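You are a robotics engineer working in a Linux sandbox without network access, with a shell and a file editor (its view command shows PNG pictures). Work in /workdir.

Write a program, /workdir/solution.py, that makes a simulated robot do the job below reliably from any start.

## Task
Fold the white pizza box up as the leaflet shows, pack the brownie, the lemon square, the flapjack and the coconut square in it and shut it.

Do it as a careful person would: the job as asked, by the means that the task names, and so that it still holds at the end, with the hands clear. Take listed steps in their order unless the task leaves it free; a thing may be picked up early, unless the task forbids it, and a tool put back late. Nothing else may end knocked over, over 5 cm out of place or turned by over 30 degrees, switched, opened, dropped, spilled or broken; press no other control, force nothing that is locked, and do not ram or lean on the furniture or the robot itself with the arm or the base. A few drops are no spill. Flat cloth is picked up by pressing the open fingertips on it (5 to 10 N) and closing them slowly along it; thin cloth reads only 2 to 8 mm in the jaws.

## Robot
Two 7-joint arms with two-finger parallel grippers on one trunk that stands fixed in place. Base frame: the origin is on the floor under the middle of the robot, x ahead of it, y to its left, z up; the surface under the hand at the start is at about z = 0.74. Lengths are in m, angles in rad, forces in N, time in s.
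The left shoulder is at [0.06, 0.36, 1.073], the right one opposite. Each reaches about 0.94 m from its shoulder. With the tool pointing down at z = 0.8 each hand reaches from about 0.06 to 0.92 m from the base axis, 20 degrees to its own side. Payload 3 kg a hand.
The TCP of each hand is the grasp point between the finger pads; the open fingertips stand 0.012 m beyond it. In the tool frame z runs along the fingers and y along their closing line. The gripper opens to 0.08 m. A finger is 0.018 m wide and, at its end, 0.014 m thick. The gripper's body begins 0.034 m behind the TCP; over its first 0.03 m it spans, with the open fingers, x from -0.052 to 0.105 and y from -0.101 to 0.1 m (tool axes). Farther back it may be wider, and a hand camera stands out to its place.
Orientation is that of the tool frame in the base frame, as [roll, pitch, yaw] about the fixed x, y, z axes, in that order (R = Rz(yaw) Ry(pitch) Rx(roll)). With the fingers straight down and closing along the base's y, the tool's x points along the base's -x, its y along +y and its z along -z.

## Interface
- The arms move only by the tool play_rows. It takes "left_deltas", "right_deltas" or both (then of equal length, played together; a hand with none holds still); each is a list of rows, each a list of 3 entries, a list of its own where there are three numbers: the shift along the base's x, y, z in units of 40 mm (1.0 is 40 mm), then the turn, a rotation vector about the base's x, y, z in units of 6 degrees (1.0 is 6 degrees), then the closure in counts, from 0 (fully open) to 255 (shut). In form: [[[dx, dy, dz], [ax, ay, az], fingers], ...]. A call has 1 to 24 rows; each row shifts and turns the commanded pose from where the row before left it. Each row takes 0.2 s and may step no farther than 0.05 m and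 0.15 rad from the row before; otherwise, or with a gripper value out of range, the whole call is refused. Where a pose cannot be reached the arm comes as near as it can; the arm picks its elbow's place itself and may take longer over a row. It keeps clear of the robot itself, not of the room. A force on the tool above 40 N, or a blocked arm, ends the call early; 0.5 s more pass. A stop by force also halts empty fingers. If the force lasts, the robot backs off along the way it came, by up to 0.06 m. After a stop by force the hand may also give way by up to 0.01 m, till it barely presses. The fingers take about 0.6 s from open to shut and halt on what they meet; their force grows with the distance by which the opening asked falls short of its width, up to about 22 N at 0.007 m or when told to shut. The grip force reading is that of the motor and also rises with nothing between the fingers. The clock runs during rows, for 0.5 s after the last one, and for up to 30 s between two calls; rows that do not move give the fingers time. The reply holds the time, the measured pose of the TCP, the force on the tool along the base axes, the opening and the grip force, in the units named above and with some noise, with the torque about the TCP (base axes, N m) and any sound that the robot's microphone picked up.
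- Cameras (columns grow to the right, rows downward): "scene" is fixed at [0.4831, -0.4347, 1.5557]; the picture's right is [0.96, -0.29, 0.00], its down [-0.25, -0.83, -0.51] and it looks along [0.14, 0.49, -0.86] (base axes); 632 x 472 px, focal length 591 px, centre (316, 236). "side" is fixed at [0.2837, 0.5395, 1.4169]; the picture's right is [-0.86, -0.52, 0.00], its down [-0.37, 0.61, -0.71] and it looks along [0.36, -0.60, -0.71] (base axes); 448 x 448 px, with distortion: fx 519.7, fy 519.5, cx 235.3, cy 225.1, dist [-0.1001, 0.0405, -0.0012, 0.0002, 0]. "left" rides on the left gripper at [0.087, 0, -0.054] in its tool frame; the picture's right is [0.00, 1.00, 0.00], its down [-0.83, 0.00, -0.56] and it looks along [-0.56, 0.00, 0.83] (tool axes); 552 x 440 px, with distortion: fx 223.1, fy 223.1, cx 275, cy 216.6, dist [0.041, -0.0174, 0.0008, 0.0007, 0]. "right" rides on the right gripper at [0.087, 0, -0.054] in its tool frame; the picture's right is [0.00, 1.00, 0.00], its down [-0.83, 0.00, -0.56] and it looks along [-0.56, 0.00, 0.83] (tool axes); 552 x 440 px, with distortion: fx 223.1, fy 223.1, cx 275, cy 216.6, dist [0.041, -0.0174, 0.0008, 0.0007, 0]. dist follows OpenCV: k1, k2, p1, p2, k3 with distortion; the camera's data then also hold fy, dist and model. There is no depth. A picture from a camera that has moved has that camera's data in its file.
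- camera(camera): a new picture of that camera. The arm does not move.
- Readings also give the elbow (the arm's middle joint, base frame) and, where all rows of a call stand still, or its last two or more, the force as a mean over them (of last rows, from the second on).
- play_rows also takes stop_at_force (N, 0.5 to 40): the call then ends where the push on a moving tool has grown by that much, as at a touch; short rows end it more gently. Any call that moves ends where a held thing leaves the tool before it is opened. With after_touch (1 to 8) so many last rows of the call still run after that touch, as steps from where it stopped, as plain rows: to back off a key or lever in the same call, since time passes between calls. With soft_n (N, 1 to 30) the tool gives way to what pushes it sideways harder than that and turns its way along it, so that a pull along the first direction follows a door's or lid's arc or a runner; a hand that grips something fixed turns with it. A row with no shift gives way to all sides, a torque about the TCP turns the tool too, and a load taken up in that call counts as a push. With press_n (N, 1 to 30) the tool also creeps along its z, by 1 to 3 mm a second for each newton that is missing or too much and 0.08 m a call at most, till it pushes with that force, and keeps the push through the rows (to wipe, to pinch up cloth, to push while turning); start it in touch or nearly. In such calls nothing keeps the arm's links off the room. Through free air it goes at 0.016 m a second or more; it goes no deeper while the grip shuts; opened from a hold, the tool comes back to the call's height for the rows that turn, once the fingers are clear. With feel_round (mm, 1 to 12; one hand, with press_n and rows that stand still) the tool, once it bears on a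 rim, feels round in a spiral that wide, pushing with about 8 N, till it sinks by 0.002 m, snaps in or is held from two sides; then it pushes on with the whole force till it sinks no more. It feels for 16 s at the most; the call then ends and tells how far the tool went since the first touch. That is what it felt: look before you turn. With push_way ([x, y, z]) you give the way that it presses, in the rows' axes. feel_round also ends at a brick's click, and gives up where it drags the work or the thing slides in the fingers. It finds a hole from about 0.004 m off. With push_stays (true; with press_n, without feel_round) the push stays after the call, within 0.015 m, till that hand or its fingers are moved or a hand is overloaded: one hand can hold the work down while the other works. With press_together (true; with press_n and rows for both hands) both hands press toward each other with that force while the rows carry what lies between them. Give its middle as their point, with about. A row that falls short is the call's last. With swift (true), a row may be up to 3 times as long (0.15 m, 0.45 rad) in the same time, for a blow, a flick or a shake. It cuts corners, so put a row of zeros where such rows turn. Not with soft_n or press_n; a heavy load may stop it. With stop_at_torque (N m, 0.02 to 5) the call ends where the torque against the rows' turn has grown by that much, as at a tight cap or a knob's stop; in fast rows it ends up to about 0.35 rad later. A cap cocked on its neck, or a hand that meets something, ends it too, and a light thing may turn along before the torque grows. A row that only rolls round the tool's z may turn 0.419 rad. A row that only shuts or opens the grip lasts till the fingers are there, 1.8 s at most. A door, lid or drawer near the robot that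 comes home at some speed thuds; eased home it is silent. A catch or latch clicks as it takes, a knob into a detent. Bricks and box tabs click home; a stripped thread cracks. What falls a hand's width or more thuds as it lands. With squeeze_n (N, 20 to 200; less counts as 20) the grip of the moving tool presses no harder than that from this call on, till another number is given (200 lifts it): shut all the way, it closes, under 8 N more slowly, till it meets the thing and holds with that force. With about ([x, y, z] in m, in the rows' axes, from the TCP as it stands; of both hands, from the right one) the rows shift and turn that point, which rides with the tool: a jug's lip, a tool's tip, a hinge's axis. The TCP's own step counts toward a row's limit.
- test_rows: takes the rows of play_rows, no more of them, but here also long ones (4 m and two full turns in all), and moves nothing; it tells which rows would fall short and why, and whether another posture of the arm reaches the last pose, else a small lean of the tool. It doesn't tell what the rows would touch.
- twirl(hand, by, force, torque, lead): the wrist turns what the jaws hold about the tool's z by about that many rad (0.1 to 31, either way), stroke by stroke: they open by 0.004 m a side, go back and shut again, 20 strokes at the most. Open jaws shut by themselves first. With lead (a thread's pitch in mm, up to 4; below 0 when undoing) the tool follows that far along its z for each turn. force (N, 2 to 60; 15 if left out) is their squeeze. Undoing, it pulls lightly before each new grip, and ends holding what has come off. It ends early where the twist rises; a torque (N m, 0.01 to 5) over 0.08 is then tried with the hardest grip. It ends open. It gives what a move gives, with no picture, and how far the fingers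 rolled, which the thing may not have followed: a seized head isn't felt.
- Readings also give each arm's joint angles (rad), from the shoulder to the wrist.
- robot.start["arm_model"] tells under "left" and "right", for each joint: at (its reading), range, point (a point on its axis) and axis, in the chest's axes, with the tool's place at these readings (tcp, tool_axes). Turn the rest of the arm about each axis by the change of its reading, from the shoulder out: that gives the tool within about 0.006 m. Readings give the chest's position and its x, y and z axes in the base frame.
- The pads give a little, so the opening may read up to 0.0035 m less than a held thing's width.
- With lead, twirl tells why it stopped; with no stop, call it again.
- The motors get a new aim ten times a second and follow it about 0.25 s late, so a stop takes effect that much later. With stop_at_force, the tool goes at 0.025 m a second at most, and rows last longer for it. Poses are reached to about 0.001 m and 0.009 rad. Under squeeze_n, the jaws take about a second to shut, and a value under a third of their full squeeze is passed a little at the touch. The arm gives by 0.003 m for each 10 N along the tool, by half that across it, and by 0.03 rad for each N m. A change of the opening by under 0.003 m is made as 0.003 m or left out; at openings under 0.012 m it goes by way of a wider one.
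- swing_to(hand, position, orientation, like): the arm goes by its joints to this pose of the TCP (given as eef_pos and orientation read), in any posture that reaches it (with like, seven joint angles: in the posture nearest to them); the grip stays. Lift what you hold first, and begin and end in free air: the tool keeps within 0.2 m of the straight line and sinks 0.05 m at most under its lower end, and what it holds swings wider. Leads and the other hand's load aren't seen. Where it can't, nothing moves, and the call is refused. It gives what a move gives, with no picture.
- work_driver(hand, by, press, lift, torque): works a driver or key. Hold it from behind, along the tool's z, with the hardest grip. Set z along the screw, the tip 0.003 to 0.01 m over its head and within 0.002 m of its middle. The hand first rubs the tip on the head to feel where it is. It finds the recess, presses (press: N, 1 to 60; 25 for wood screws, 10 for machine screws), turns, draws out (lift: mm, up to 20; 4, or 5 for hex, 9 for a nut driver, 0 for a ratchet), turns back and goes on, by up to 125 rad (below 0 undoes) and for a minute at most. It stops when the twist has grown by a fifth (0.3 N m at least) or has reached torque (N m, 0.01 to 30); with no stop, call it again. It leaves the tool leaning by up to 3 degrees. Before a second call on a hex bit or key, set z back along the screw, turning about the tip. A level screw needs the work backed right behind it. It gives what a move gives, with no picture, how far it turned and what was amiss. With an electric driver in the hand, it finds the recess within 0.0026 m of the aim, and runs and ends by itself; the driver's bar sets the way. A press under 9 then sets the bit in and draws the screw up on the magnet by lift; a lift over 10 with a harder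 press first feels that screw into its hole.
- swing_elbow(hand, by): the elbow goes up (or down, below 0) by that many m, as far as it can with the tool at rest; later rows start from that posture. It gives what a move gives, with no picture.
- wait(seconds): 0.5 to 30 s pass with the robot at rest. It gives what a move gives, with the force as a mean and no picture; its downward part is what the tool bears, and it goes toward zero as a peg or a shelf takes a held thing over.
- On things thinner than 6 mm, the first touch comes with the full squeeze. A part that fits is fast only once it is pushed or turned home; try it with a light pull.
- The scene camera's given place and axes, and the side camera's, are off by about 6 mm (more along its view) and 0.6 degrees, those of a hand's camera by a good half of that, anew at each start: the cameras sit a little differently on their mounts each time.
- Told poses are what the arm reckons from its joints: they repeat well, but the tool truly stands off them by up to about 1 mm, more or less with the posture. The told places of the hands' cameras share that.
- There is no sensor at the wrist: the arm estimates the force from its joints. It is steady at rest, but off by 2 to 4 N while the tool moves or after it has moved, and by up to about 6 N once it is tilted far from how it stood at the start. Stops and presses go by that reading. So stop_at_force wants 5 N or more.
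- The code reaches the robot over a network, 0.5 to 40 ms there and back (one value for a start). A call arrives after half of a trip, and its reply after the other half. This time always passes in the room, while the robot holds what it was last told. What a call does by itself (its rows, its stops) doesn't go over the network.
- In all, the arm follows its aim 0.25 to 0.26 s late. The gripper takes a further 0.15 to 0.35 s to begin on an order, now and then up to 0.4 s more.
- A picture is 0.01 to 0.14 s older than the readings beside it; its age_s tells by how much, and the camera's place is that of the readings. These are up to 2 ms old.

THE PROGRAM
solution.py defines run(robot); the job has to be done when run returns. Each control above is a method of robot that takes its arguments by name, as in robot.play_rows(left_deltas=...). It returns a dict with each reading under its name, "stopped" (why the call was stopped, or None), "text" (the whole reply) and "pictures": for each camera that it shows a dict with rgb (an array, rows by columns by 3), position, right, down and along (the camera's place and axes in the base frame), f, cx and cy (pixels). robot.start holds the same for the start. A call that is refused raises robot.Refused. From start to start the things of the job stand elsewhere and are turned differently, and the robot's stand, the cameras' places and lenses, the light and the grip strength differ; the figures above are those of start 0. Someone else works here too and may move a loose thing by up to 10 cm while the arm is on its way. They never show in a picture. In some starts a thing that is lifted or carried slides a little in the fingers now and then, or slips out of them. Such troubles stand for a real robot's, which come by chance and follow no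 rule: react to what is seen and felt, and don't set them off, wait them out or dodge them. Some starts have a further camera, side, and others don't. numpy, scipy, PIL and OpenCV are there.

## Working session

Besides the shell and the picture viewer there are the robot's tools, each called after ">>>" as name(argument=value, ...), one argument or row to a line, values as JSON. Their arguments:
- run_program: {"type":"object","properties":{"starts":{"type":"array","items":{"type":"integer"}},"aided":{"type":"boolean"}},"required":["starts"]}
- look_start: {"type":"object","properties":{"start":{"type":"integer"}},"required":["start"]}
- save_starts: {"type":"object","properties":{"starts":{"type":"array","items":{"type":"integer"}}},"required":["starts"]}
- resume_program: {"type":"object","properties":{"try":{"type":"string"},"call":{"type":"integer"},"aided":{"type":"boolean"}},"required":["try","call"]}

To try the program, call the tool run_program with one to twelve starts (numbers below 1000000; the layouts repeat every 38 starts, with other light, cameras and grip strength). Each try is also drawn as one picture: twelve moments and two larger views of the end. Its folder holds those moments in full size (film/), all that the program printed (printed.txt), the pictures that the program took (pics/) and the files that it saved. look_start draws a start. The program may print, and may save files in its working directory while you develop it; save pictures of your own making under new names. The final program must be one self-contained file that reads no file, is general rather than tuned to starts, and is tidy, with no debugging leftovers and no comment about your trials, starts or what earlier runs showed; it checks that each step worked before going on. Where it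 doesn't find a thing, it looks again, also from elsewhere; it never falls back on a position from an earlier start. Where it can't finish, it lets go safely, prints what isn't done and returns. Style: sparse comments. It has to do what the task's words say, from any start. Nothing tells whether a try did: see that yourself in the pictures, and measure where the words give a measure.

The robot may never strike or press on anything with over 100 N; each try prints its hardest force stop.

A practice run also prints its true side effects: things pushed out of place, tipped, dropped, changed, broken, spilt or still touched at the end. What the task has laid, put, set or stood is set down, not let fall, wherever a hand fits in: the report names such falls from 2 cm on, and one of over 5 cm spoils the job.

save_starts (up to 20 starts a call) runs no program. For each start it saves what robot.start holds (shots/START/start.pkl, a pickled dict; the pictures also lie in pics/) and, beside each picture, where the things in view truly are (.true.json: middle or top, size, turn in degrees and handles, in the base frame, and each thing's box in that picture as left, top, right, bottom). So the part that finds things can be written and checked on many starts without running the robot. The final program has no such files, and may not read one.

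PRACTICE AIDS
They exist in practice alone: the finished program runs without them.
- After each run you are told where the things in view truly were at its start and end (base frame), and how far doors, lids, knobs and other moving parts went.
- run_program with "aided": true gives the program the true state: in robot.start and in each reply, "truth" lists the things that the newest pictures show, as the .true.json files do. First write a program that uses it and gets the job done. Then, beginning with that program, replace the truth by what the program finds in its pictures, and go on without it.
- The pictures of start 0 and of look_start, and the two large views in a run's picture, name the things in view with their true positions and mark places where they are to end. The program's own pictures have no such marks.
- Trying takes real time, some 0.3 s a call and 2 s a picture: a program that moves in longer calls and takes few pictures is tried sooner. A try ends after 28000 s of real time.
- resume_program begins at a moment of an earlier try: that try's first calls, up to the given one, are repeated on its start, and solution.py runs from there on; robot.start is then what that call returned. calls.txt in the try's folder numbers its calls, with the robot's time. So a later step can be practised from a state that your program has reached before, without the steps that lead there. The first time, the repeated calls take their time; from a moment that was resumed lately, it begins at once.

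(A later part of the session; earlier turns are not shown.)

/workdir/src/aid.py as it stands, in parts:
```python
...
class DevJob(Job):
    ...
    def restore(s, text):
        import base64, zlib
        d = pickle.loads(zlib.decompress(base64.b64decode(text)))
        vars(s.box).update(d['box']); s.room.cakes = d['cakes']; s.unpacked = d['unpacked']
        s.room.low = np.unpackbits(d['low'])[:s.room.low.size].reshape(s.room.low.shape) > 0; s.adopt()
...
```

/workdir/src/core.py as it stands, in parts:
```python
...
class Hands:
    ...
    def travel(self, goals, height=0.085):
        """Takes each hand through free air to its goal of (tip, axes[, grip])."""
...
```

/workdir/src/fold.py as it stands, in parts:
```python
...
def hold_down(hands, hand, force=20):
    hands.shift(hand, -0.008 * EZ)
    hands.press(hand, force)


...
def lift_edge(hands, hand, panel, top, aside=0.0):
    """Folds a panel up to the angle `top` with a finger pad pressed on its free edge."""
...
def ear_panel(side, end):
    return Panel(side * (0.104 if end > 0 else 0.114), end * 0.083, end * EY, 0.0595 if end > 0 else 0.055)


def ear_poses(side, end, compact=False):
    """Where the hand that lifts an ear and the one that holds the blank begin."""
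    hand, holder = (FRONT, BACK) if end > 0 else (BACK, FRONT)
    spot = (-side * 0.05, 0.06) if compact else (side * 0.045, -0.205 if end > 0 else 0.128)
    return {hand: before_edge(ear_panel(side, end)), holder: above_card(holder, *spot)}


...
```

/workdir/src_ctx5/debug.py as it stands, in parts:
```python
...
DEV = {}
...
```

```bash
cd /workdir && cat src/see.py src/room.py
```

```text
TABLE = 0.74


def blank_panels():
    """Name: (parent, point of the crease, direction when flat, convex outline) for each panel."""
    def band(half, first, last):
        return [(-half, first), (half, first), (half, last), (-half, last)]

    panels = {'floor': (None, (0, 0), EY, band(0.0817, -0.0867, 0.0867)),
              'front': ('floor', (0, 0.0867), EY, band(0.0817, 0.0867, 0.1347)),
              'top': ('front', (0, 0.1347), EY, band(0.078, 0.1347, 0.1413)),
              'inner': ('top', (0, 0.1413), EY, band(0.078, 0.1413, 0.1865)),
              'back': ('floor', (0, -0.0867), -EY, band(0.0817, -0.0867, -0.1347)),
              'lid': ('back', (0, -0.1347), -EY, band(0.077, -0.1347, -0.2976)),
              'flap': ('lid', (0, -0.2976), -EY, [(-0.072, -0.2976), (0.072, -0.2976), (0.061, -0.3376), (-0.061, -0.3376)])}
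    for where, side in (('near', -1), ('far', 1)):
        parts = {'side': ('floor', (0.0817, 0), side * EX, [(0.0817, -0.083), (0.1297, -0.083), (0.1297, 0.083), (0.0817, 0.083)]),
                 'front ear': (where + ' side', (0, 0.083), EY,
                               [(0.0845, 0.083), (0.128, 0.083), (0.128, 0.123), (0.118, 0.1425), (0.0845, 0.1425)]),
                 'back ear': (where + ' side', (0, -0.083), -EY,
                              [(0.0845, -0.083), (0.128, -0.083), (0.128, -0.119), (0.118, -0.138), (0.0845, -0.138)]),
                 'tab': ('inner', (0, 0.1865), EY, [(0.027, 0.1865), (0.060, 0.1865), (0.060, 0.1898), (0.027, 0.1898)]),
                 'wing': ('lid', (0.077, 0), side * EX,
                          [(0.077, -0.139), (0.094, -0.147), (0.1015, -0.157), (0.117, -0.184), (0.117, -0.276), (0.077, -0.290)])}
        for name, (parent, crease, out, outline) in parts.items():
            panels[f'{where} {name}'] = parent, (side * crease[0], crease[1]), out, [(side * x, y) for x, y in outline]
    return panels


class Blank:
    """The shape of the box, with points spread along the edges of its panels."""

    def __init__(self):
        self.panels = blank_panels()
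        self.names = list(self.panels)
        self.bounds, points, normals, owners = [], [], [], []
        for index, (*_, outline) in enumerate(self.panels.values()):
            corners = np.column_stack([outline, np.full(len(outline), CARD / 2)])
            bounds = []
            for first, last in zip(corners, np.roll(corners, -1, 0)):
                length = np.linalg.norm(last - first)
                normal = np.cross(last - first, EZ) / length
                normal *= np.sign(normal @ (first - corners.mean(0)))
                bounds.append((*normal, normal @ first))
                count = int(length / 0.007)
                points += [first + (last - first) * (part + 0.5) / count for part in range(count)]
                normals += [normal] * count
                owners += [index] * count
            self.bounds.append(np.array(bounds))
        self.points, self.normals, self.owners = np.array(points), np.array(normals), np.array(owners)
        self.cut = ~self.covers(self.points + 0.001 * self.normals)
        self.rim = ~self.covers(self.points + 0.005 * self.normals)

    def covers(self, points, margin=0.0):
        return np.any([(points @ bounds[:, :3].T < bounds[:, 3] + margin).all(-1) for bounds in self.bounds], 0)

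    def fold(self, angles):
        """The turn and shift of each panel."""
        placed = {None: (np.eye(3), np.zeros(3))}
        for name, (parent, crease, out, _) in self.panels.items():
            spin, shift = placed[parent]
            if angles.get(name):
                own, crease = turn(vec(out[1], -out[0], 0), angles[name]), vec(*crease, CARD / 2)
                spin, shift = spin @ own, shift + spin @ (crease - own @ crease)
            placed[name] = spin, shift
        return [np.array([placed[name][part] for name in self.names]) for part in (0, 1)]

    def first_hit(self, folded, eye, points):
        """How far along the way from the eye to each point the nearest panel lies."""
        nearest = np.full(len(points), np.inf)
        for spin, shift, bounds in zip(*folded, self.bounds):
            start, ways = (eye - shift) @ spin, (points - eye) @ spin
            parts = (CARD / 2 - start[2]) / np.where(np.abs(ways[:, 2]) > 1e-9, ways[:, 2], 1e-9)
            inside = ((start + parts[:, None] * ways) @ bounds[:, :3].T < bounds[:, 3]).all(1)
            nearest = np.where(inside & (parts > 0), np.minimum(nearest, parts), nearest)
        return nearest

    def place(self, folded, picked, points):
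        owners = self.owners[picked]
        return np.einsum('nij,nj->ni', folded[0][owners], points) + folded[1][owners]

    def edges(self, folded, eye):
        """The edge points that show as card against something else: indices, and places when flat."""
        spins = folded[0][self.owners]
        points = self.place(folded, slice(None), self.points)
        outward, sight = np.einsum('nij,nj->ni', spins, self.normals), eye - points
        sight /= np.linalg.norm(sight, axis=1)[:, None]
        facing = (spins[:, :, 2] * sight).sum(1)
        face = points + CARD / 2 * np.sign(facing)[:, None] * spins[:, :, 2]
        shown = (self.first_hit(folded, eye, points - 0.001 * outward) > 0.99) & (np.abs(facing) > 0.2)
        brown = self.cut & ((outward * sight).sum(1) > 0.5) & (points[:, 2] > 0.008)
        free = np.isinf(self.first_hit(folded, eye, face + 0.005 * outward)) & (self.cut | (points[:, 2] > 0.008))
        picked = np.flatnonzero(shown & (brown | free))
        return picked, self.points[picked] + CARD / 2 * np.sign(facing[picked])[:, None] * EZ


BLANK = Blank()


def frame(place, mirrored):
    """The axes and origin of the work frame for a box at (x, y, yaw)."""
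    return turn(EZ, place[2]) @ np.diag([1.0, -1.0 if mirrored else 1.0, 1.0]), vec(*place[:2], TABLE)


def sample(image, pixels):
    columns, rows = np.moveaxis(pixels, -1, 0)
    return ndimage.map_coordinates(image, [rows, columns], order=1, mode='nearest')


class View:
    """A picture of a hand camera."""

    def __init__(self, picture, arm, mount, opening=0.08):
        self.picture, self.arm, self.sway = picture, arm, np.zeros(3)
        self.told = np.column_stack([picture[key] for key in ('right', 'down', 'along')])
        self.set_mount(mount)
        self.rgb = cv2.GaussianBlur(picture['rgb'].astype(np.float32), (0, 0), 0.7)
        red, green, blue = np.moveaxis(np.log(self.rgb + 4), 2, 0)
        self.colours = np.dstack([green - red, green - blue, (red + green + blue) / 3])
        self.pale = np.minimum(np.minimum(red, green), blue) - (green - red)
        rows, columns = np.indices(red.shape)
        x, y = np.abs(columns - picture['cx']) / picture['f'], (rows - picture['cy']) / picture['f']
        self.clear = (y < np.where(x > (opening / 2 - 0.005) / 0.105, 0.25, 0.82)).astype(np.float32)
        self.clear[:4] = self.clear[:, :4] = self.clear[:, -4:] = 0
        self.tints = self.card = None

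    def set_mount(self, mount):
        self.eye = np.array(self.picture['position']) + self.told @ mount[:3] + self.sway
        self.axes = self.told @ Rotation.from_rotvec(mount[3:]).as_matrix()

    def set_white(self, white):
        """Gives each pixel its colour against the card's, and its likeness to card."""
        self.tints = self.colours - white
        alike = np.clip(1.25 - np.hypot(self.tints[..., 0], 0.6 * self.tints[..., 1]) / 0.085, 0, 1)
        glare = np.clip((self.rgb.min(2) - 222) / 15, 0, 1)
        self.card = np.maximum(alike * np.clip((self.tints[..., 2] + 1.3) / 0.4, 0, 1), glare)

    def project(self, points):
        x, y, depth = np.moveaxis((points - self.eye) @ self.axes, -1, 0)
        x, y = (np.clip(value / np.maximum(depth, 0.01), -1.6, 1.6) for value in (x, y))
        k1, k2, p1, p2, k3 = self.picture.get('dist', np.zeros(5))
        square = x * x + y * y
        scale = 1 + square * (k1 + square * (k2 + square * k3))
        x, y = x * scale + 2 * p1 * x * y + p2 * (square + 2 * x * x), y * scale + p1 * (square + 2 * y * y) + 2 * p2 * x * y
        return np.stack([self.picture['f'] * x + self.picture['cx'],
                         self.picture.get('fy', self.picture['f']) * y + self.picture['cy']], -1)

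    def locate(self, pixel, height):
        """Roughly the point at this height over the table that a pixel shows."""
        ray = self.axes @ vec(*(pixel - vec(self.picture['cx'], self.picture['cy'])), self.picture['f'])
        return self.eye + ray * (TABLE + height - self.eye[2]) / min(ray[2], -1)

    def shows(self, pixels):
        return sample(self.clear, pixels) > 0.99

    def colour_at(self, points):
        pixels = self.project(points)
        return np.column_stack([sample(self.colours[..., part], pixels[self.shows(pixels)]) for part in range(3)])


STEP = 0.004
GRID = np.stack(np.meshgrid(np.arange(0.1, 1.2, STEP), np.arange(-0.95, 0.95, STEP), indexing='ij'), -1)


def plan_view(view, image, height=0.0):
    """The image as laid out on a level plane, with NaN where the view doesn't show it."""
    pixels = view.project(np.dstack([GRID, np.full(GRID.shape[:2], TABLE + height)]))
    return np.where(view.shows(pixels), sample(image, pixels), np.nan)


class Box:
    """Where the box is and how far its creases are folded, as the pictures show."""

    def __init__(self):
        self.place, self.mirrored = vec(0.6, 0, 0), False
        self.angles = dict.fromkeys(BLANK.names, 0.0)
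        self.mounts = {'left': np.zeros(6), 'right': np.zeros(6)}
        self.whites = {}

    def to_base(self, points, place=None):
        axes, origin = frame(self.place if place is None else place, self.mirrored)
        return origin + points @ axes.T

    def to_work(self, points):
        axes, origin = frame(self.place, self.mirrored)
        return (points - origin) @ axes

    def search(self, views, yaws, mirrorings):
        """Tries the box's outline all over the table."""
        plans = [ndimage.uniform_filter(np.nan_to_num(plan, nan=-1e3), 2)
                 for plan in (plan_view(view, view.pale) for view in views)]
        first, size = np.round((vec(0.4, -0.5) - GRID[0, 0]) / STEP).astype(int), (100, 250)
        folded, best = BLANK.fold(self.angles), -np.inf
        outlines = []
        for view in views:
            eye = self.to_work(view.eye)
            picked, flat = BLANK.edges(folded, eye)
            picked, flat = picked[BLANK.rim[picked]][::2], flat[BLANK.rim[picked]][::2]
            pair = np.array([BLANK.place(folded, picked, flat + off * BLANK.normals[picked]) for off in (-0.007, 0.007)])
            outlines.append(eye + (pair - eye) * eye[2] / (eye[2] - pair[..., 2:]))
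        for mirrored in mirrorings:
            for yaw in yaws:
                score = np.zeros(size)
                for plan, outline in zip(plans, outlines):
                    cells = first + np.round((outline @ frame((0, 0, yaw), mirrored)[0].T)[..., :2] / STEP).astype(int)
                    for pair in cells.transpose(1, 0, 2):
                        inside, outside = (plan[row:row + size[0], column:column + size[1]] for row, column in pair)
                        if inside.shape == outside.shape == size:
                            score += np.clip(inside - outside, -0.3, 0.3) * (np.minimum(inside, outside) > 0)
                if score.max() > best:
                    best, cell = score.max(), first + np.unravel_index(score.argmax(), size)
                    self.place, self.mirrored = vec(*GRID[tuple(cell)], yaw), mirrored

    def learn_white(self, views):
        """Takes each camera's white from the flat blank."""
        spots = self.to_base(np.array([(x, y, CARD) for x in np.linspace(-0.06, 0.06, 7) for y in np.linspace(-0.27, 0.15, 22)]))
        for arm in self.mounts:
            colours = np.vstack([view.colour_at(spots) for view in views if view.arm == arm])
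            if len(colours) < 20:
                colours = np.vstack([view.colour_at(spots) for view in views])
            self.whites[arm] = np.median(colours[colours[:, 2] <= np.percentile(colours[:, 2], 70)], 0)
        for view in views:
            view.set_white(self.whites[view.arm])

    def outline(self):
        """Points on the edges that lie low, in the work frame."""
        points = BLANK.place(BLANK.fold(self.angles), slice(None), BLANK.points)
        return points[(points[:, 2] < 0.035) & (BLANK.rim | (np.abs(points[:, 0]) > 0.08))][::2]

    def cover(self, view):
        """The pixels that the box takes up, and a few more."""
        mask = np.zeros(view.clear.shape, np.uint8)
        for spin, shift, (*_, outline) in zip(*BLANK.fold(self.angles), BLANK.panels.values()):
            corners = view.project(self.to_base(shift + np.column_stack([outline, np.full(len(outline), CARD / 2)]) @ spin.T))
            cv2.fillConvexPoly(mask, np.round(corners).astype(np.int32), 1)
        return cv2.dilate(mask, np.ones((5, 5), np.uint8))

    def edges(self, view, folded):
        """The edge points that a view should show, with their pixels and outward normals."""
        picked, flat = BLANK.edges(folded, self.to_work(view.eye))
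        normals = BLANK.normals[picked]
        pixels, along, out = (view.project(self.to_base(BLANK.place(folded, picked, flat + off)))
                              for off in (0, 0.001 * np.cross(normals, EZ), 0.001 * normals))
        across = (along - pixels)[:, ::-1] * vec(1, -1)
        across *= (np.sign((across * (out - pixels)).sum(1)) / (np.linalg.norm(across, axis=1) + 1e-9))[:, None]
        shown = view.shows(pixels)
        return picked[shown], flat[shown], pixels[shown], across[shown]

    def contrast(self, views, angles):
        """For each edge point that should show, how clearly it does."""
        folded, found = BLANK.fold(angles), []
        for view in views:
            pixels, across = self.edges(view, folded)[2:]
            inside, outside = ([sample(view.card, pixels + side * off * across) for off in (1.5, 3)] for side in (-1, 1))
            found.append(np.max(inside, 0) - np.min(outside, 0))
        return np.concatenate(found)

    def scan(self, views, options):
        """Takes the one of these sets of angles that fits best."""
        self.angles.update(max(options, key=lambda option: (self.contrast(views, {**self.angles, **option}) - 0.4).sum()))

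    def matches(self, view, folded, reach):
        """The edge points that a view should show, each with the nearest edge in the picture."""
        picked, flat, pixels, across = self.edges(view, folded)
        offsets = np.arange(-reach - 3, reach + 3.1, 0.5)
        lines, middles = pixels[:, None] + offsets[:, None] * across[:, None], offsets[2:-2]
        card = sample(view.card, lines)
        drop = (card[:, :-4] - card[:, 4:]) * (np.abs(middles) <= reach)
        peak = middles[(drop * (1 - 0.4 * np.abs(middles) / reach)).argmax(1)]
        rgb = np.array([sample(view.rgb[..., part], lines) for part in range(3)])
        weights = ((rgb[..., :-4] - rgb[..., 4:]) ** 2).sum(0) * (np.abs(middles - peak[:, None]) < 2.1) + 1e-9
        targets = pixels + (weights @ middles / weights.sum(1))[:, None] * across
        good = drop.max(1) > 0.3
        return len(picked), (view, picked[good], flat[good], targets[good], across[good])

    def refine(self, views, reach, calibrate=False):
        """Draws the model onto the nearest edges; tells what share of it then lies on one."""
        expected, matches = zip(*[self.matches(view, BLANK.fold(self.angles), reach) for view in views])
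        names = [name for name, angle in self.angles.items() if angle]
        arms = list(self.mounts) if calibrate else []
        # Value, expected value and spread of all that is fitted; a view's sway stands for the arm's own errors.
        parts = [(self.place, self.place, vec(0.02, 0.02, 6))]
        parts += [(vec(self.angles[name]), vec(self.angles[name]), vec(2.0)) for name in names]
        parts += [(view.sway, np.zeros(3), np.full(3, 0.0005)) for view in views]
        parts += [(self.mounts[arm], np.zeros(6), np.repeat([0.003, 0.004], 3)) for arm in arms]
        start, prior, spread = map(np.concatenate, zip(*parts))
        cuts = np.cumsum([len(part[0]) for part in parts])[:-1]

        def misses(steps):
            values = iter(np.split(prior + steps * spread, cuts))
            self.place = next(values)
            self.angles.update({name: next(values)[0] for name in names})
            for view in views:
                view.sway = next(values)
            self.mounts.update({arm: next(values) for arm in arms})
            folded, out = BLANK.fold(self.angles), []
            for view, picked, flat, targets, across in matches:
                view.set_mount(self.mounts[view.arm])
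                out.append(((view.project(self.to_base(BLANK.place(folded, picked, flat))) - targets) * across).sum(1))
            return np.concatenate(out)

        def robust(steps):
            off, scale = misses(steps), max(reach / 6, 0.5)
            return np.concatenate([np.sign(off) * np.sqrt(np.log1p((off / scale) ** 2)), steps])

        fit = optimize.least_squares(robust, (start - prior) / spread, max_nfev=8)
        return (np.abs(misses(fit.x)) < 1.5).sum() / max(sum(expected), 1)


CAKE, CAKE_HEIGHT = 0.048, 0.022
# The top of each cake against the card's white: its range of hues, least saturation and range of brightness.
CAKE_COLOURS = {'brownie': (132, 170, 0.18, -3.0, -0.6), 'lemon square': (85, 107, 0.40, -1.4, 0.6),
                'flapjack': (114, 130, 0.30, -1.6, 0.4), 'coconut square': (175, 225, 0.14, -1.0, 0.6)}
FAN = np.array([(cos(angle), sin(angle)) for angle in range(0, 360, 15)])
CAKE_POINTS = np.array([(*(0.020 * vec(x, y) + (0.004 - bevel) * way), z)
                        for x in (-1, 1) for y in (-1, 1) for way in FAN[::2] if way[0] * x > -0.01 and way[1] * y > -0.01
                        for bevel, z in ((0.001, 0), (0, 0.002), (0, CAKE_HEIGHT - 0.002), (0.002, CAKE_HEIGHT))])


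def patches(mask, least):
    """The connected parts of a mask that have at least so many pixels."""
    labels, count = ndimage.label(mask)
    return [labels == index for index in np.flatnonzero(np.bincount(labels.ravel())[1:] >= least) + 1]


def hull(mask):
    return cv2.fillConvexPoly(np.zeros(mask.shape, np.uint8), cv2.convexHull(cv2.findNonZero(mask.astype(np.uint8))), 1) > 0


def cake_mask(view, name):
    """The pixels of a cake's colour, with the darker sides next to them."""
    across, along, brightness = np.moveaxis(view.tints, 2, 0)
    hue, saturation = np.degrees(np.arctan2(along, across)) % 360, np.hypot(across, along)
    seeds = np.zeros(hue.shape, int)
    for label, (first, last, least, darkest, brightest) in enumerate(CAKE_COLOURS.values(), 1):
        alike = (hue > first) & (hue < last) & (saturation > least) & (brightness > darkest) & (brightness < brightest)
        seeds[ndimage.binary_opening(alike, np.ones((4, 4)))] = label
    away, nearest = ndimage.distance_transform_edt(seeds == 0, return_indices=True)
    warmth = saturation * (hue > 85) * (hue < 225) / np.where(hue > 170, 0.12, 0.22) + np.maximum(-0.9 - brightness, 0) / 0.7
    mask = (seeds[tuple(nearest)] == list(CAKE_COLOURS).index(name) + 1) & (away < 25) & (warmth > 1)
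    mask = ndimage.binary_opening(ndimage.binary_closing(mask), np.ones((3, 3)))
    # Blur makes a dark thing look smaller.
    return (ndimage.binary_dilation(mask, np.ones((3, 3))) if name == 'brownie' else mask) & (view.clear > 0)


def fit_cake(shapes, height):
    """The misfit, foot and yaw of the cake that has these outlines; two views also give its height."""
    pixels = [np.argwhere(shape)[:, ::-1] for _, shape in shapes]
    extents = [(points @ FAN.T).max(0) + 0.3 for points in pixels]
    start = shapes[0][0].locate(pixels[0].mean(0), height + CAKE_HEIGHT / 2)
    scales = [(start - view.eye) @ view.axes[:, 2] / view.picture['f'] for view, _ in shapes]
    if not 0.03 < np.ptp(pixels[0], axis=0).max() * scales[0] < 0.11:
        return np.inf, start, 0.0

    def foot(values):
        return vec(*values[:2], TABLE + height + values[2] * (len(shapes) > 1))

    def misses(values):
        points = foot(values) + CAKE_POINTS @ turn(EZ, values[3]).T
        return np.concatenate([((view.project(points) @ FAN.T).max(0) - extent) * scale
                               for (view, _), extent, scale in zip(shapes, extents, scales)])

    fit = min((optimize.least_squares(misses, [*start[:2], 0, yaw], x_scale=[1, 1, 1, 2000], loss='soft_l1', f_scale=0.001,
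                                      max_nfev=15) for yaw in (0, 30, 60)), key=lambda fit: fit.cost)
    return np.abs(fit.fun).mean(), foot(fit.x), (fit.x[3] + 45) % 90 - 45


def sightings(view, name, height=0.006):
    """(misfit, foot, yaw, outline) of all in a view that looks like this cake, the likeliest first."""
    found = []
    for patch in patches(cake_mask(view, name), 80):
        shape = hull(patch)
        ring = cv2.dilate(shape.astype(np.uint8), np.ones((9, 9), np.uint8)) > cv2.dilate(shape.astype(np.uint8), None)
        if patch.sum() > 0.7 * shape.sum() and np.percentile(view.tints[ring, 2], 60) > -0.9:
            misfit, foot, yaw = fit_cake([(view, shape)], height)
            found.append((misfit + 0.003 * (view.clear[ring] == 0).mean(), foot, yaw, (view, shape)))
    return sorted((sighting for sighting in found if sighting[0] < 0.004), key=lambda sighting: sighting[0])


def distances(mask):
    """Each cell's distance from the mask, negative within it."""
    return (ndimage.distance_transform_edt(~mask) - ndimage.distance_transform_edt(mask)) * STEP


class Room:
    """Where the cakes are, and how far each spot of the table is from its edge and from the things on it."""

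    def __init__(self):
        self.cakes, self.low = {}, np.zeros(GRID.shape[:2], bool)
        self.to_edge = self.to_any = self.to_tall = None

    def find_cakes(self, views, names):
        for name in names:
            found = [sighting for view in views for sighting in sightings(view, name) if sighting[0] < 0.002]
            self.cakes.pop(name, None)
            if found:
                self.cakes[name] = min(found, key=lambda sighting: sighting[0])[1:3]

    def chart(self, views, box):
        green, wood, card, seen = np.zeros((4, *GRID.shape[:2]), bool)
        for view in views:
            across, along, brightness = np.moveaxis(cv2.GaussianBlur(view.tints, (0, 0), 0.8), 2, 0)
            images = (np.hypot(across - 0.1, 0.6 * (along - 0.055)) < 0.055) & (brightness > -1.0), \
                     (np.hypot(across + 0.21, 0.6 * (along - 0.3)) < 0.1) & (brightness > -1.0), box.cover(view), view.clear
            for layer, image in zip((green, wood, card, seen), images):
                layer |= plan_view(view, image.astype(np.float32)) > 0.5
        tops = [hull(np.any(parts, 0)) for parts in (patches(ndimage.binary_opening(green, iterations=2), 300),
                                                     patches(ndimage.binary_opening(wood, iterations=2), 2500)) if parts]
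        if not tops:
            raise Trouble('the table is not in sight')
        table = ndimage.binary_closing(np.any(tops, 0), np.ones((7, 7)))
        things = ndimage.binary_opening(table & ~(green | card | (wood & ~tops[0])), np.ones((3, 3)))
        for foot, _ in self.cakes.values():
            self.low |= np.linalg.norm(GRID - foot[:2], axis=2) < 0.072
        tall = ndimage.binary_opening(things & ~self.low, np.ones((4, 4))) | (~seen & (GRID[..., 0] > 0.5))
        self.to_edge, self.to_any, self.to_tall = -distances(table), distances(things | tall), distances(tall)
```

```bash
cd /workdir && cat src/debug.py src/aid.py dev/mk.sh dev/n.sh dev/log.sh
```

```text
import pickle
np.set_printoptions(precision=1, suppress=True, linewidth=200)
SHORT = {'lid flap':'flap','lid':'lid','right lid wing':'wingN','left lid wing':'wingF','right back ear':'bEN','left back ear':'bEF','right front ear':'fEN','left front ear':'fEF','inner wall':'inner','wall top':'top','front wall':'front','back wall':'back','right side':'sideN','left side':'sideF'}
LOOK = []
DEV = {}
LOG = open('log.txt', 'w', buffering=1)
def state(s, L=None):
    out = ''
    for t in (L or s.reply).get('truth', []):
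        n = t['name'].replace('white pizza box','').strip()
        if n == '': out = 'box%s %d t%d '%(np.round(s.axes.T@(np.array(t['centre'])-s.origin)*1000).astype(int), t['yaw'], t['tilt']) + out
        elif n in SHORT and abs(t['now']) > 0.5: out += ('%s=%.'+str(DEV.get('digits',0))+'f ')%(SHORT[n], t['now'])
    return out
def _log(s, paths):
    import inspect
    L = s.reply
    who = [f.function for f in inspect.stack()[2:8] if f.function not in ('follow','shift','travel','play','run','<module>','_run_code','_run_module_as_main','touch')][:2]
    extra = [l for l in L['text'].split('\n') if l.split(':')[0] not in L and 'joints allow a turn' not in l]
    snd = {k:v for k,v in L.items() if re.search('sound|heard|hear|short', k)}
    print(s.robot.n, '%.0fs'%L['t'], '/'.join(who), *['%s%s e%s F%s o%.1f'%(h[0].upper(), s.at(h)[0]*1000, (s.at(h)[0]-s.aim(h)[0])*1000, s.force(h), s.read(h,'opening')*1000) for h in paths], *['(%s z%.1f F%s)'%(h[0], s.at(h)[0][2]*1000, np.round(s.force(h)).astype(int)) for h in (FRONT,BACK) if h not in paths],
          ('TOUCH' if 'as was asked' in L['stopped'] else L['stopped'][:200]) if L['stopped'] else '', extra or '', snd or '', state(s), file=LOG)
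Hands.log = _log
class Counted:
    def __init__(s, robot): s.r = robot; s.n = 0; s.start = robot.start; s.Refused = robot.Refused
    def __getattr__(s, k):
        def f(**kw):
            s.n += 1
            return getattr(s.r, k)(**kw)
        return f
def note(h, *a):
    if LOOK: snap(h, *LOOK)
    print('#', h.robot.n, *a, state(h), file=LOG)
def snap(h, *cams):
    for c in cams: r = h.robot.camera(camera=h.arm.get(c, c))
    if 'truth' in r: h.reply = dict(h.reply, truth=r['truth'])
    return r['pictures'][h.arm.get(c, c)]
def true_frame(h):
    t = [t for t in h.reply['truth'] if t['name'] == 'white pizza box'][0]
    yaw = (t['yaw'] + 360) % 360 - 180
    mirrored = abs(yaw) > 90
    h.set_frame([*t['centre'][:2], 0.74], t['yaw'] if mirrored else yaw, mirrored)
def resume(robot):
    robot = Counted(robot)
    if 'left_opening' not in robot.start: robot.start = robot.wait(seconds=0.5)
    h = Hands(robot)
    if any(t["name"] == "white pizza box" for t in h.reply["truth"]): true_frame(h)
    for arm in h.aims:
        fz = h.reply[arm+'_force'][2]
        if fz > 7: h.aims[arm] = h.aims[arm][0]-GIVE*fz*EZ, h.aims[arm][1]
    return h
def guarded(f):
    def run(robot):
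        import traceback
        h = resume(robot)
        try: f(h)
        except Exception: tb=traceback.format_exc(); print(re.findall(r'line (\d+), in (\w+)',tb)[1:], tb.split('\n')[-2], file=LOG); print(tb.split('\n')[-2])
        note(h, 'end')
    return run
def find_cake(h, name):
    t = [t for t in h.reply['truth'] if t['name'] == name]
    if not t:
        snap(h, 'scene'); t = [t for t in h.reply['truth'] if t['name'] == name]
    if not t:
        snap(h, 'side'); t = [t for t in h.reply['truth'] if t['name'] == name]
    t = t[0]
    way = h.axes.T @ turn(EZ, t['yaw']) @ EX
    p = h.axes.T @ (vec(*t['centre']) - 0.011*EZ - h.origin)
    print('   cake', name, p*1000, round(np.degrees(np.arctan2(way[1], way[0]))), 'tilt', t['tilt'], file=LOG)
    return p, np.degrees(np.arctan2(way[1], way[0]))


import copy
NAMES={'lid flap':'flap','lid':'lid','right lid wing':'near wing','left lid wing':'far wing','right back ear':'near back ear','left back ear':'far back ear','right front ear':'near front ear','left front ear':'far front ear','inner wall':'inner','wall top':'top','front wall':'front','back wall':'back','right side':'near side','left side':'far side'}
TRUTH = {}
def truth_state():
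    b=TRUTH['white pizza box']; yaw=(b['yaw']+360)%360-180; m=abs(yaw)>90; A={}
    for n,t in TRUTH.items():
        k=NAMES.get(n.replace('white pizza box ',''))
        if k and m: k=k.replace('near','#').replace('far','near').replace('#','far')
        if k: A[k]=t['now']
    return vec(*b['centre'][:2],b['yaw'] if m else yaw),m,A
def keep(**kw):
    with open('shots.pkl','ab') as f: pickle.dump(kw,f)
class DevJob(Job):
    rescue = True
    def __init__(s, robot):
        robot = Counted(robot)
        if 'left_opening' not in robot.start: robot.start = robot.wait(seconds=0.5)
        Job.__init__(s, robot)
        for t in robot.start.get('truth', []): TRUTH[t['name']] = t
        h = s.hands
        for arm in h.aims:
            fz = h.reply[arm+'_force'][2]
            if fz > 7: h.aims[arm] = h.aims[arm][0]-GIVE*fz*EZ, h.aims[arm][1]
        camera = robot.camera
        def seen(**kw):
            r = camera(**kw)
            for t in r.get('truth', []): TRUTH[t['name']] = t
            p = r['pictures'][kw['camera']]
            import inspect
            keep(kind='shot', n=robot.n, cam=kw['camera'], pic={k:v for k,v in p.items() if k!='rgb'}, truth=dict(TRUTH), box=copy.deepcopy(vars(s.box)),
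                 opening=h.reply.get(kw['camera']+'_opening'), tool={a: h.measured(a) for a in ('left','right')}, who=[f.function for f in inspect.stack()[1:8]])
            if 'truth' in r: h.reply = dict(h.reply, truth=list(TRUTH.values()))
            return r
        robot.camera = seen
    def compare(s, tag, share):
        if TRUTH:
            tp, m, A = truth_state()
            e = (s.box.place - tp) * [1e3, 1e3, 1]
            bad = {k: '%.0f/%.0f' % (s.box.angles[k], v) for k, v in A.items() if abs(s.box.angles[k] - v) > 4}
            print('# %d %s %.0fs share %.2f err' % (s.robot.n, tag, s.hands.reply['t'], share), e, bad, file=LOG)
            if s.rescue and (np.abs(e).max() > 3 or m != s.box.mirrored):
                print('# RESCUE', file=LOG); s.box.place, s.box.mirrored = tp, m; s.box.angles.update({k: v*(abs(v)>3) for k, v in A.items()}); s.adopt()
        else: print('# %d %s %.0fs share %.2f' % (s.robot.n, tag, s.hands.reply['t'], share), s.box.place*[1e3,1e3,1], {k: round(v) for k, v in s.box.angles.items() if v}, file=LOG)
        keep(kind='state', n=s.robot.n, box=vars(s.box), cakes=s.room.cakes, low=np.packbits(s.room.low), unpacked=s.unpacked)
    def find_blank(s):
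        r = Job.find_blank(s); s.compare('BLANK', r); return r
    def look(s, *a, **k):
        r = Job.look(s, *a, **k); s.compare('LOOK %s' % (a,), r); return r
    def restore(s, text):
        import base64, zlib
        d = pickle.loads(zlib.decompress(base64.b64decode(text)))
        vars(s.box).update(d['box']); s.room.cakes = d['cakes']; s.unpacked = d['unpacked']
        s.room.low = np.unpackbits(d['low'])[:s.room.low.size].reshape(s.room.low.shape) > 0; s.adopt()
def guarded(f):
    def run(robot):
        import traceback
        j = DevJob(robot)
        try: f(j)
        except Exception: tb=traceback.format_exc(); print('# EXC', re.findall(r'line (\d+), in (\w+)',tb)[1:], tb.split('\n')[-2], file=LOG); print(tb.split('\n')[-2][:150])
        note(j.hands, 'end')
    return run
#!/bin/bash
# usage: mk.sh [RUN START CALL] < run body      (STATE is the job's state at that call)
cd /workdir; cat src/core.py src/debug.py src/see.py src/room.py src/fold.py src/lid.py src/shut.py src/pack.py src/plan.py src/job.py src/aid.py > solution.py
if [ -n "$1" ]; then python3 - "$@" >> solution.py <<'PY'
import sys,pickle,base64,zlib
f=open('/workdir/runs/%03d_start%s/shots.pkl'%(int(sys.argv[1]),sys.argv[2]),'rb'); best=None
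try:
    while 1:
        d=pickle.load(f)
        if d['kind']=='state' and d['n']<=int(sys.argv[3]): best=d
except EOFError: pass
print('\nSTATE = %r'%base64.b64encode(zlib.compress(pickle.dumps(best))))
PY
fi
printf '\n\n' >> solution.py; cat >> solution.py; python3 -c "import ast;ast.parse(open('solution.py').read())"
#!/bin/bash
# n.sh [run] [pattern] : notes of all starts of a run
r=${1:-$(ls /workdir/runs | sort -n | tail -1 | cut -d_ -f1)}
for d in /workdir/runs/$(printf %03d $((10#$r)))_*; do echo "== $(basename $d)"; grep -E "${2:-^#}" $d/log.txt | cut -c1-${3:-210}; done
#!/bin/bash
# log.sh N [start] [run]
r=${3:-$(ls /workdir/runs | sort -n | tail -1 | cut -d_ -f1)}
d=$(ls -d /workdir/runs/${r}_*${2} | head -1)
tail -n ${1:-40} $d/log.txt | cut -c1-300
```

```bash
cd /workdir && head -24 runs/056_start25/log.txt | cut -c1-260; echo; head -24 runs/056_start2/log.txt | cut -c1-260
```

```text
1 2s views_from/survey F[ -1.2 287.9 347.1] e[-0.2 -0.  -0.5] F[ 2.4  0.4 -0.9] o80.0 B[  -0.7 -287.9  348. ] e[ 0.1  0.  -0. ] F[ 0.3  0.6 -0.4] o80.0    box[ 17 -68   2] -167 t0 
4 6s views_from/find_blank F[ -0.4 100.  169.4] e[-0.2 -0.  -0.3] F[ 1.2 -1.4  0.7] o80.0 B[   0.  -210.6  169.8] e[ 0.  -0.3 -0.1] F[ 0.5 -0.1  0.3] o80.0    box[-2  1  2] -167 t0 
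7 9s views_from/find_blank F[-19.1  89.3 169.9] e[ 0.5 -0.3 -0. ] F[ 1.8 -1.4  0.1] o80.0 B[ -20.1 -189.7  170. ] e[-0.   0.1  0. ] F[-0.3 -0.  -0.9] o80.0    box[-2  1  2] -167 t0 
# 9 blank 0.9511737089201878 box[ 0 -1  2] -167 t0 
# 9 BLANK 9s share 1.00 err [ 0.1  1.2 -0.3] {}
10 13s fold_ear/fold_ear B[-114.4 -117.7    9.1] e[-0.2  0.2 -0.1] F[-1.   0.6 -0.2] o49.9 F[50.2 59.3 11.3] e[ 0.1 -0.3  0.2] F[ 1.4 -0.1  0.6] o80.0    box[ 0 -1  2] -167 t0 
11 14s hold_down/fold_ear F[49.7 59.9  3.1] e[-0.4  0.2 -0. ] F[ 0.8 -0.1  0.7] o80.0 (b z9.0 F[-1  1  0])    box[ 0 -1  2] -167 t0 
12 15s press/hold_down F[49.5 59.9  2.6] e[ 2.6 -2.8 -0.5] F[ 0.7  0.7 23.4] o80.0 (b z9.2 F[-1  1  0])    box[ 0 -1  1] -167 t0 
13 16s lift_edge/fold_ear B[-114.2 -112.5    3.2] e[-0.2 -3.4  2.2] F[-1.2 -8.4  4.1] o51.9 (f z2.7 F[-1  2 27])    box[ 0 -1  1] -167 t0 
14 21s lift_edge/fold_ear B[-115.8   -7.2   28.3] e[0.2 0.4 0.2] F[-1.8 -1.2  1.5] o49.9 (f z2.7 F[-1  4 29])    box[-1  0  1] -168 t0 bEN=10 
# 15 pressed box[-1  0  1] -168 t0 bEN=10 
16 25s fold_ear/fold_ear B[-116.4   -7.6   97.7] e[-0.4  0.1 -0.4] F[-1.  -0.2 -0.2] o49.9 (f z2.7 F[ 0  3 28])    box[-1  0  1] -168 t0 bEN=10 
17 28s views_from/look F[-20.2  90.5 170. ] e[-0.1  0.3  0. ] F[ 3.4 -0.4 -0.4] o80.0 B[ -19.7 -190.4  169.8] e[ 0.2 -0.2 -0.1] F[-1.2  0.5  0.3] o80.0    box[-1  0  2] -168 t0 bEN=10 
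# 19 LOOK ('near back ear',) 28s share 0.96 err [0.4 0.9 0.4] {}
20 32s views_from/survey F[ 59.1 348.7 347.3] e[ 0.  -0.4 -0.3] F[ 0.9 -1.7 -1.7] o80.0 B[ -64.3 -212.8  347.6] e[ 0.   0.1 -0.2] F[-0.1 -0.7  0.3] o80.0    box[-1 -1  2] -168 t0 bEN=10 
# 22 room [616.4 -66.1  12.4] [ 592. -118.    0.] [1.7 8. ] ['brownie', 'lemon square', 'flapjack', 'coconut square'] box[-1 -1  2] -168 t0 bEN=10 
23 36s slide/make_room B[-104.2  -82.6   29.3] e[-0.1  0.2 -0.3] F[-1.4  0.2  1.6] o40.0 (f z347.4 F[ 2  0 -1])    box[-1 -1  2] -168 t0 bEN=10 
24 38s take_card/slide B[-103.2  -83.1   30.3] e[ 0.8 -0.1  0.3] F[-0.3  0.8 -0.2] o0.0 (f z346.9 F[ 1 -1 -3])    box[-1 -1  2] -168 t0 bEN=10 
# 24 card [0.0] box[-1 -1  2] -168 t0 bEN=10 
25 40s slide/make_room B[-153.8 -104.4   30.3] e[ 0.5 -0.1  0.3] F[0.7 0.  0.5] o40.0 (f z346.9 F[ 2 -2 -3])    box[-1 -1  2] -168 t0 bEN=10 
26 44s views_from/look F[-19.3  91.1 169.3] e[0. 0. 0.] F[ 0.9  0.6 -1.6] o80.0 B[ -19.8 -189.1  169.9] e[ 0.1  0.5 -0. ] F[-1.2 -1.5  0.2] o80.0    box[24 51  2] -168 t0 bEN=10 
27 45s views_from/look F[-21.3  88.7 171. ] e[0. 0. 0.] F[ 0.7  0.2 -1.4] o80.0 (b z170.0 F[-1 -1  0])    box[24 51  2] -168 t0 bEN=10 
# 29 LOOK () 45s share 0.08 err [-10.7 -43.7 -13.8] {}
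# RESCUE

1 1s views_from/survey F[ -0.9 288.2 348.5] e[-0.   0.1  0.2] F[-0.8 -0.6 -1.4] o80.2 B[  -1.2 -288.8  348.5] e[-0.2 -0.4  0.3] F[1.  0.7 2.4] o80.2    box[86 15  1] -168 t0 
4 6s views_from/find_blank F[ -0.   99.7 170. ] e[-0.  -0.1  0. ] F[-1.4 -0.6 -0.5] o80.2 B[  -0.  -209.7  169.5] e[-0.   0.1 -0.2] F[0.7 1.7 2.2] o80.2    box[ 5 -2  1] -168 t0 
7 9s views_from/find_blank F[-19.9  89.8 170.2] e[ 0.  -0.1  0.1] F[-0.7  0.6 -0.7] o80.2 B[ -19.6 -190.   169.8] e[ 0.2  0.  -0.1] F[-0.2  0.4  2.3] o80.2    box[ 5 -2  1] -168 t0 
# 9 blank 0.9593721144967683 box[-1  0  1] -168 t0 
# 9 BLANK 9s share 1.00 err [ 0.5  0.4 -0.4] {}
10 13s fold_ear/fold_ear B[-113.7 -118.4    9.6] e[ 0.1 -0.2  0.2] F[0.8 2.2 0.8] o50.2 F[50.5 59.4 11.6] e[ 0.3 -0.3  0.3] F[-0.5  0.3 -0.8] o80.2    box[-1  0  1] -168 t0 
11 14s hold_down/fold_ear F[50.4 59.4  3.5] e[ 0.2 -0.3  0.2] F[-0.2 -0.3  0.3] o80.2 (b z9.7 F[1 2 1])    box[ 0 -1  1] -168 t0 
12 15s press/hold_down F[50.3 59.4  2.9] e[ 3.7 -2.8 -0.4] F[-1.5  0.2 23.9] o79.8 (b z10.0 F[1 2 1])    box[ 0 -1  1] -168 t0 
13 16s lift_edge/fold_ear B[-114.3 -113.     2.8] e[-0.3 -3.9  1.8] F[-0.7 -5.2  6.9] o51.7 (f z2.8 F[-3  1 27])    box[ 0 -1  1] -168 t0 
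14 22s lift_edge/fold_ear B[-116.1   -7.4   28.3] e[-0.1  0.2  0.1] F[-0.9  1.5  1.2] o50.2 (f z2.8 F[-3  2 28])    box[-1  0  1] -169 t0 bEN=167 
# 15 pressed box[-1  0  1] -169 t0 bEN=167 
16 25s fold_ear/fold_ear B[-115.6   -7.9   67.3] e[0. 0. 0.] F[-0.1  0.4 -0.2] o50.2 (f z2.8 F[-3  2 28])    box[-1  0  1] -169 t0 bEN=95 
# EXC [('1369', 'run'), ('1289', 'fold'), ('1264', 'fold_ear'), ('787', 'fold_ear'), ('174', 'shift'), ('171', 'follow'), ('139', 'play')] <run_path>.Trouble: right hand out of reach, approached as far as the arm can: row 3 (row 3: the arm would meet the other
# 16 end box[-1  0  1] -169 t0 bEN=95 
```

```bash
cd /workdir && ls runs/056_start25/pics | head -40; cat dev/last.py; nproc; free -g
```

```text
000_left.json
000_left.png
000_right.json
000_right.png
000_scene.json
000_scene.png
000_side.json
000_side.png
002_left.json
002_left.png
003_right.json
003_right.png
006_left.json
006_left.png
007_right.json
007_right.png
009_left.json
009_left.png
010_right.json
010_right.png
022_left.json
022_left.png
023_right.json
023_right.png
025_left.json
025_left.png
026_right.json
026_right.png
034_left.json
034_left.png
035_right.json
035_right.png
048_left.json
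048_left.png
049_right.json
049_right.png
062_left.json
062_left.png
063_right.json
063_right.png
import sys, glob, cv2, numpy as np, os
def lastrun(k=1): return sorted(glob.glob('/workdir/runs/*'), key=lambda p:int(os.path.basename(p).split('_')[0]))[-k]
if __name__=='__main__':
    a=sys.argv[1:]
    run=lastrun() if a[0]=='-' else glob.glob('/workdir/runs/%03d_*'%int(a[0]))[0]
    fs=[f for f in sorted(glob.glob(run+'/pics/*.png')) if not os.path.basename(f).startswith('000')]
    cols=int(a[1]); sel=a[2] if len(a)>2 else ':'
    if len(a)>3 and a[3]!='-': fs=[f for f in fs if any(c in os.path.basename(f) for c in a[3].split(','))]
    fs=eval('fs[%s]'%sel) if ':' in sel else [fs[int(i)] for i in sel.split(',')]
    w=int(a[4]) if len(a)>4 else 552; h=w*440//552
    ims=[]
    for f in fs:
        im=cv2.imread(f)
        if 'left' in os.path.basename(f) or 'right' in os.path.basename(f): im=cv2.rotate(im,cv2.ROTATE_180)
        s=min(w/im.shape[1],h/im.shape[0]); im=cv2.resize(im,None,fx=s,fy=s,interpolation=cv2.INTER_AREA if s<1 else cv2.INTER_CUBIC)
        o=np.zeros((h,w,3),np.uint8); o[:im.shape[0],:im.shape[1]]=im[:h,:w]
        cv2.putText(o,os.path.basename(f)[:-4],(4,16),0,0.55,(0,0,255),2); ims.append(o)
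    while len(ims)%cols: ims.append(ims[0]*0)
    cv2.imwrite('/workdir/pics/v.png',np.vstack([np.hstack(ims[j:j+cols]) for j in range(0,len(ims),cols)]))
2
               total        used        free      shared  buff/cache   available
Mem:               3           0           3           0           0           3
Swap:              0           0           0
```

```bash
cd /workdir && dev/mk.sh 56 25 9 <<'EOF'
@guarded
def run(j):
    j.restore(STATE)
    h=j.hands
    DEV['digits']=1
    hand, holder = poses = ear_poses(-1,-1,True)
    h.travel(poses)
    hold_down(h, holder, 28)
    h.batch=2
    lift_edge(h, hand, ear_panel(-1,-1), 70, 12)
EOF
```

```text
(no output)
```

>>> resume_program(
  try="056_start25",
  call=9,
  aided=true,
)

```text
start 25: the program ran to its end; ended at 22 s after 12 calls; force stops 0; side effects: bake box is still touched; bake box right back ear is still touched; bake box left side is still touched; picture: runs/057_start25/film.png
truly, at the start (base frame, m): white pizza box middle [0.617, -0.068, 0.742], turned -167.0 degrees; brownie middle [0.788, 0.06, 0.759], turned -83.0 degrees; white pizza box inside top [0.617, -0.069, 0.743], turned -167.0 degrees; lemon square middle [0.8, -0.021, 0.759], turned -79.0 degrees; flapjack middle [0.813, -0.102, 0.759], turned -84.0 degrees; coconut square middle [0.825, -0.183, 0.759], turned -81.0 degrees; blue lolly stick middle [0.613, 0.227, 0.797], turned -90.0 degrees; purple lolly stick middle [0.688, 0.227, 0.797], turned -90.0 degrees; white pizza box right lid wing middle [0.571, -0.303, 0.741], turned to 0.0 degrees (shut 90.0, open 0.0); orange lolly stick middle [0.613, 0.303, 0.797], turned -90.0 degrees; white pizza box inner wall middle [0.581, 0.094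, 0.742], turned to 0.0 degrees (shut 90.0, open 0.0); white pizza box wall top middle [0.586, 0.067, 0.742], turned to 0.0 degrees (shut 90.0, open 0.0); white pizza box lid flap middle [0.686, -0.377, 0.741], turned to -0.0 degrees (shut 90.0, open 0.0); white pizza box lid middle [0.664, -0.279, 0.741], turned to 0.1 degrees (shut 90.0, open 0.0); white pizza box front wall middle [0.592, 0.041, 0.742], turned to 0.0 degrees (shut 90.0, open 0.0); yellow lolly stick middle [0.688, 0.303, 0.797], turned -90.0 degrees
truly, at the end (base frame, m): white pizza box middle [0.616, -0.067, 0.741], turned -168.0 degrees; brownie middle [0.788, 0.06, 0.759], turned -83.0 degrees; white pizza box inside top [0.616, -0.069, 0.743], turned -168.0 degrees; lemon square middle [0.8, -0.021, 0.759], turned -79.0 degrees; flapjack middle [0.813, -0.102, 0.759], turned -84.0 degrees; coconut square middle [0.825, -0.183, 0.759], turned -81.0 degrees; white pizza box right back ear middle [0.533, -0.181, 0.766], turned to 67.7 degrees (shut 90.0, open 0.0); white pizza box front wall middle [0.593, 0.041, 0.741], turned to 0.0 degrees (shut 90.0, open 0.0); white pizza box left front ear middle [0.695, 0.065, 0.742], turned to 0.0 degrees (shut 90.0, open 0.0); white pizza box left side middle [0.719, -0.045, 0.741], turned to 0.0 degrees (shut 90.0, open 0.0); white pizza box wall top middle [0.587, 0.068, 0.742], turned to 0.0 degrees (shut 90.0, open 0.0); white pizza box right side middle [0.513, -0.09, 0.741], turned to -0.0 degrees (shut 90.0, open 0.0); white pizza box inner wall middle [0.581, 0.094, 0.742], turned to -0.0 degrees (shut 90.0, open 0.0); white pizza box back wall middle [0.64, -0.175, 0.741], turned to 0.0 degrees (shut 90.0, open 0.0); white pizza box right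 lid wing middle [0.569, -0.302, 0.741], turned to -0.0 degrees (shut 90.0, open 0.0); narrow platter middle [0.806, -0.061, 0.744], turned -81.0 degrees
truly, parts that move: white pizza box right lid wing turns from 90 (shut) to 0 (open) degrees: 0 at the start, 0 to 0 on the way, -0 at the end; white pizza box inner wall turns from 90 (shut) to 0 (open) degrees: 0 at the start, 0 to 0 on the way, -0 at the end; white pizza box wall top turns from 90 (shut) to 0 (open) degrees: 0 at the start, 0 to 0 on the way, 0 at the end; white pizza box lid flap turns from 90 (shut) to 0 (open) degrees: -0 at the start, -0 to -0 on the way, -0 at the end; white pizza box lid turns from 90 (shut) to 0 (open) degrees: 0.1 at the start, -0 to 0.1 on the way, -0 at the end; white pizza box front wall turns from 90 (shut) to 0 (open) degrees: 0 at the start, 0 to 0 on the way, 0 at the end; white pizza box right back ear turns from 90 (shut) to 0 (open) degrees: -0 at the start, -0 to 67.7 on the way, 67.7 at the end; white pizza box left lid wing turns from 90 (shut) to 0 (open) degrees: 0 at the start, 0 to 0 on the way, 0 at the end
```

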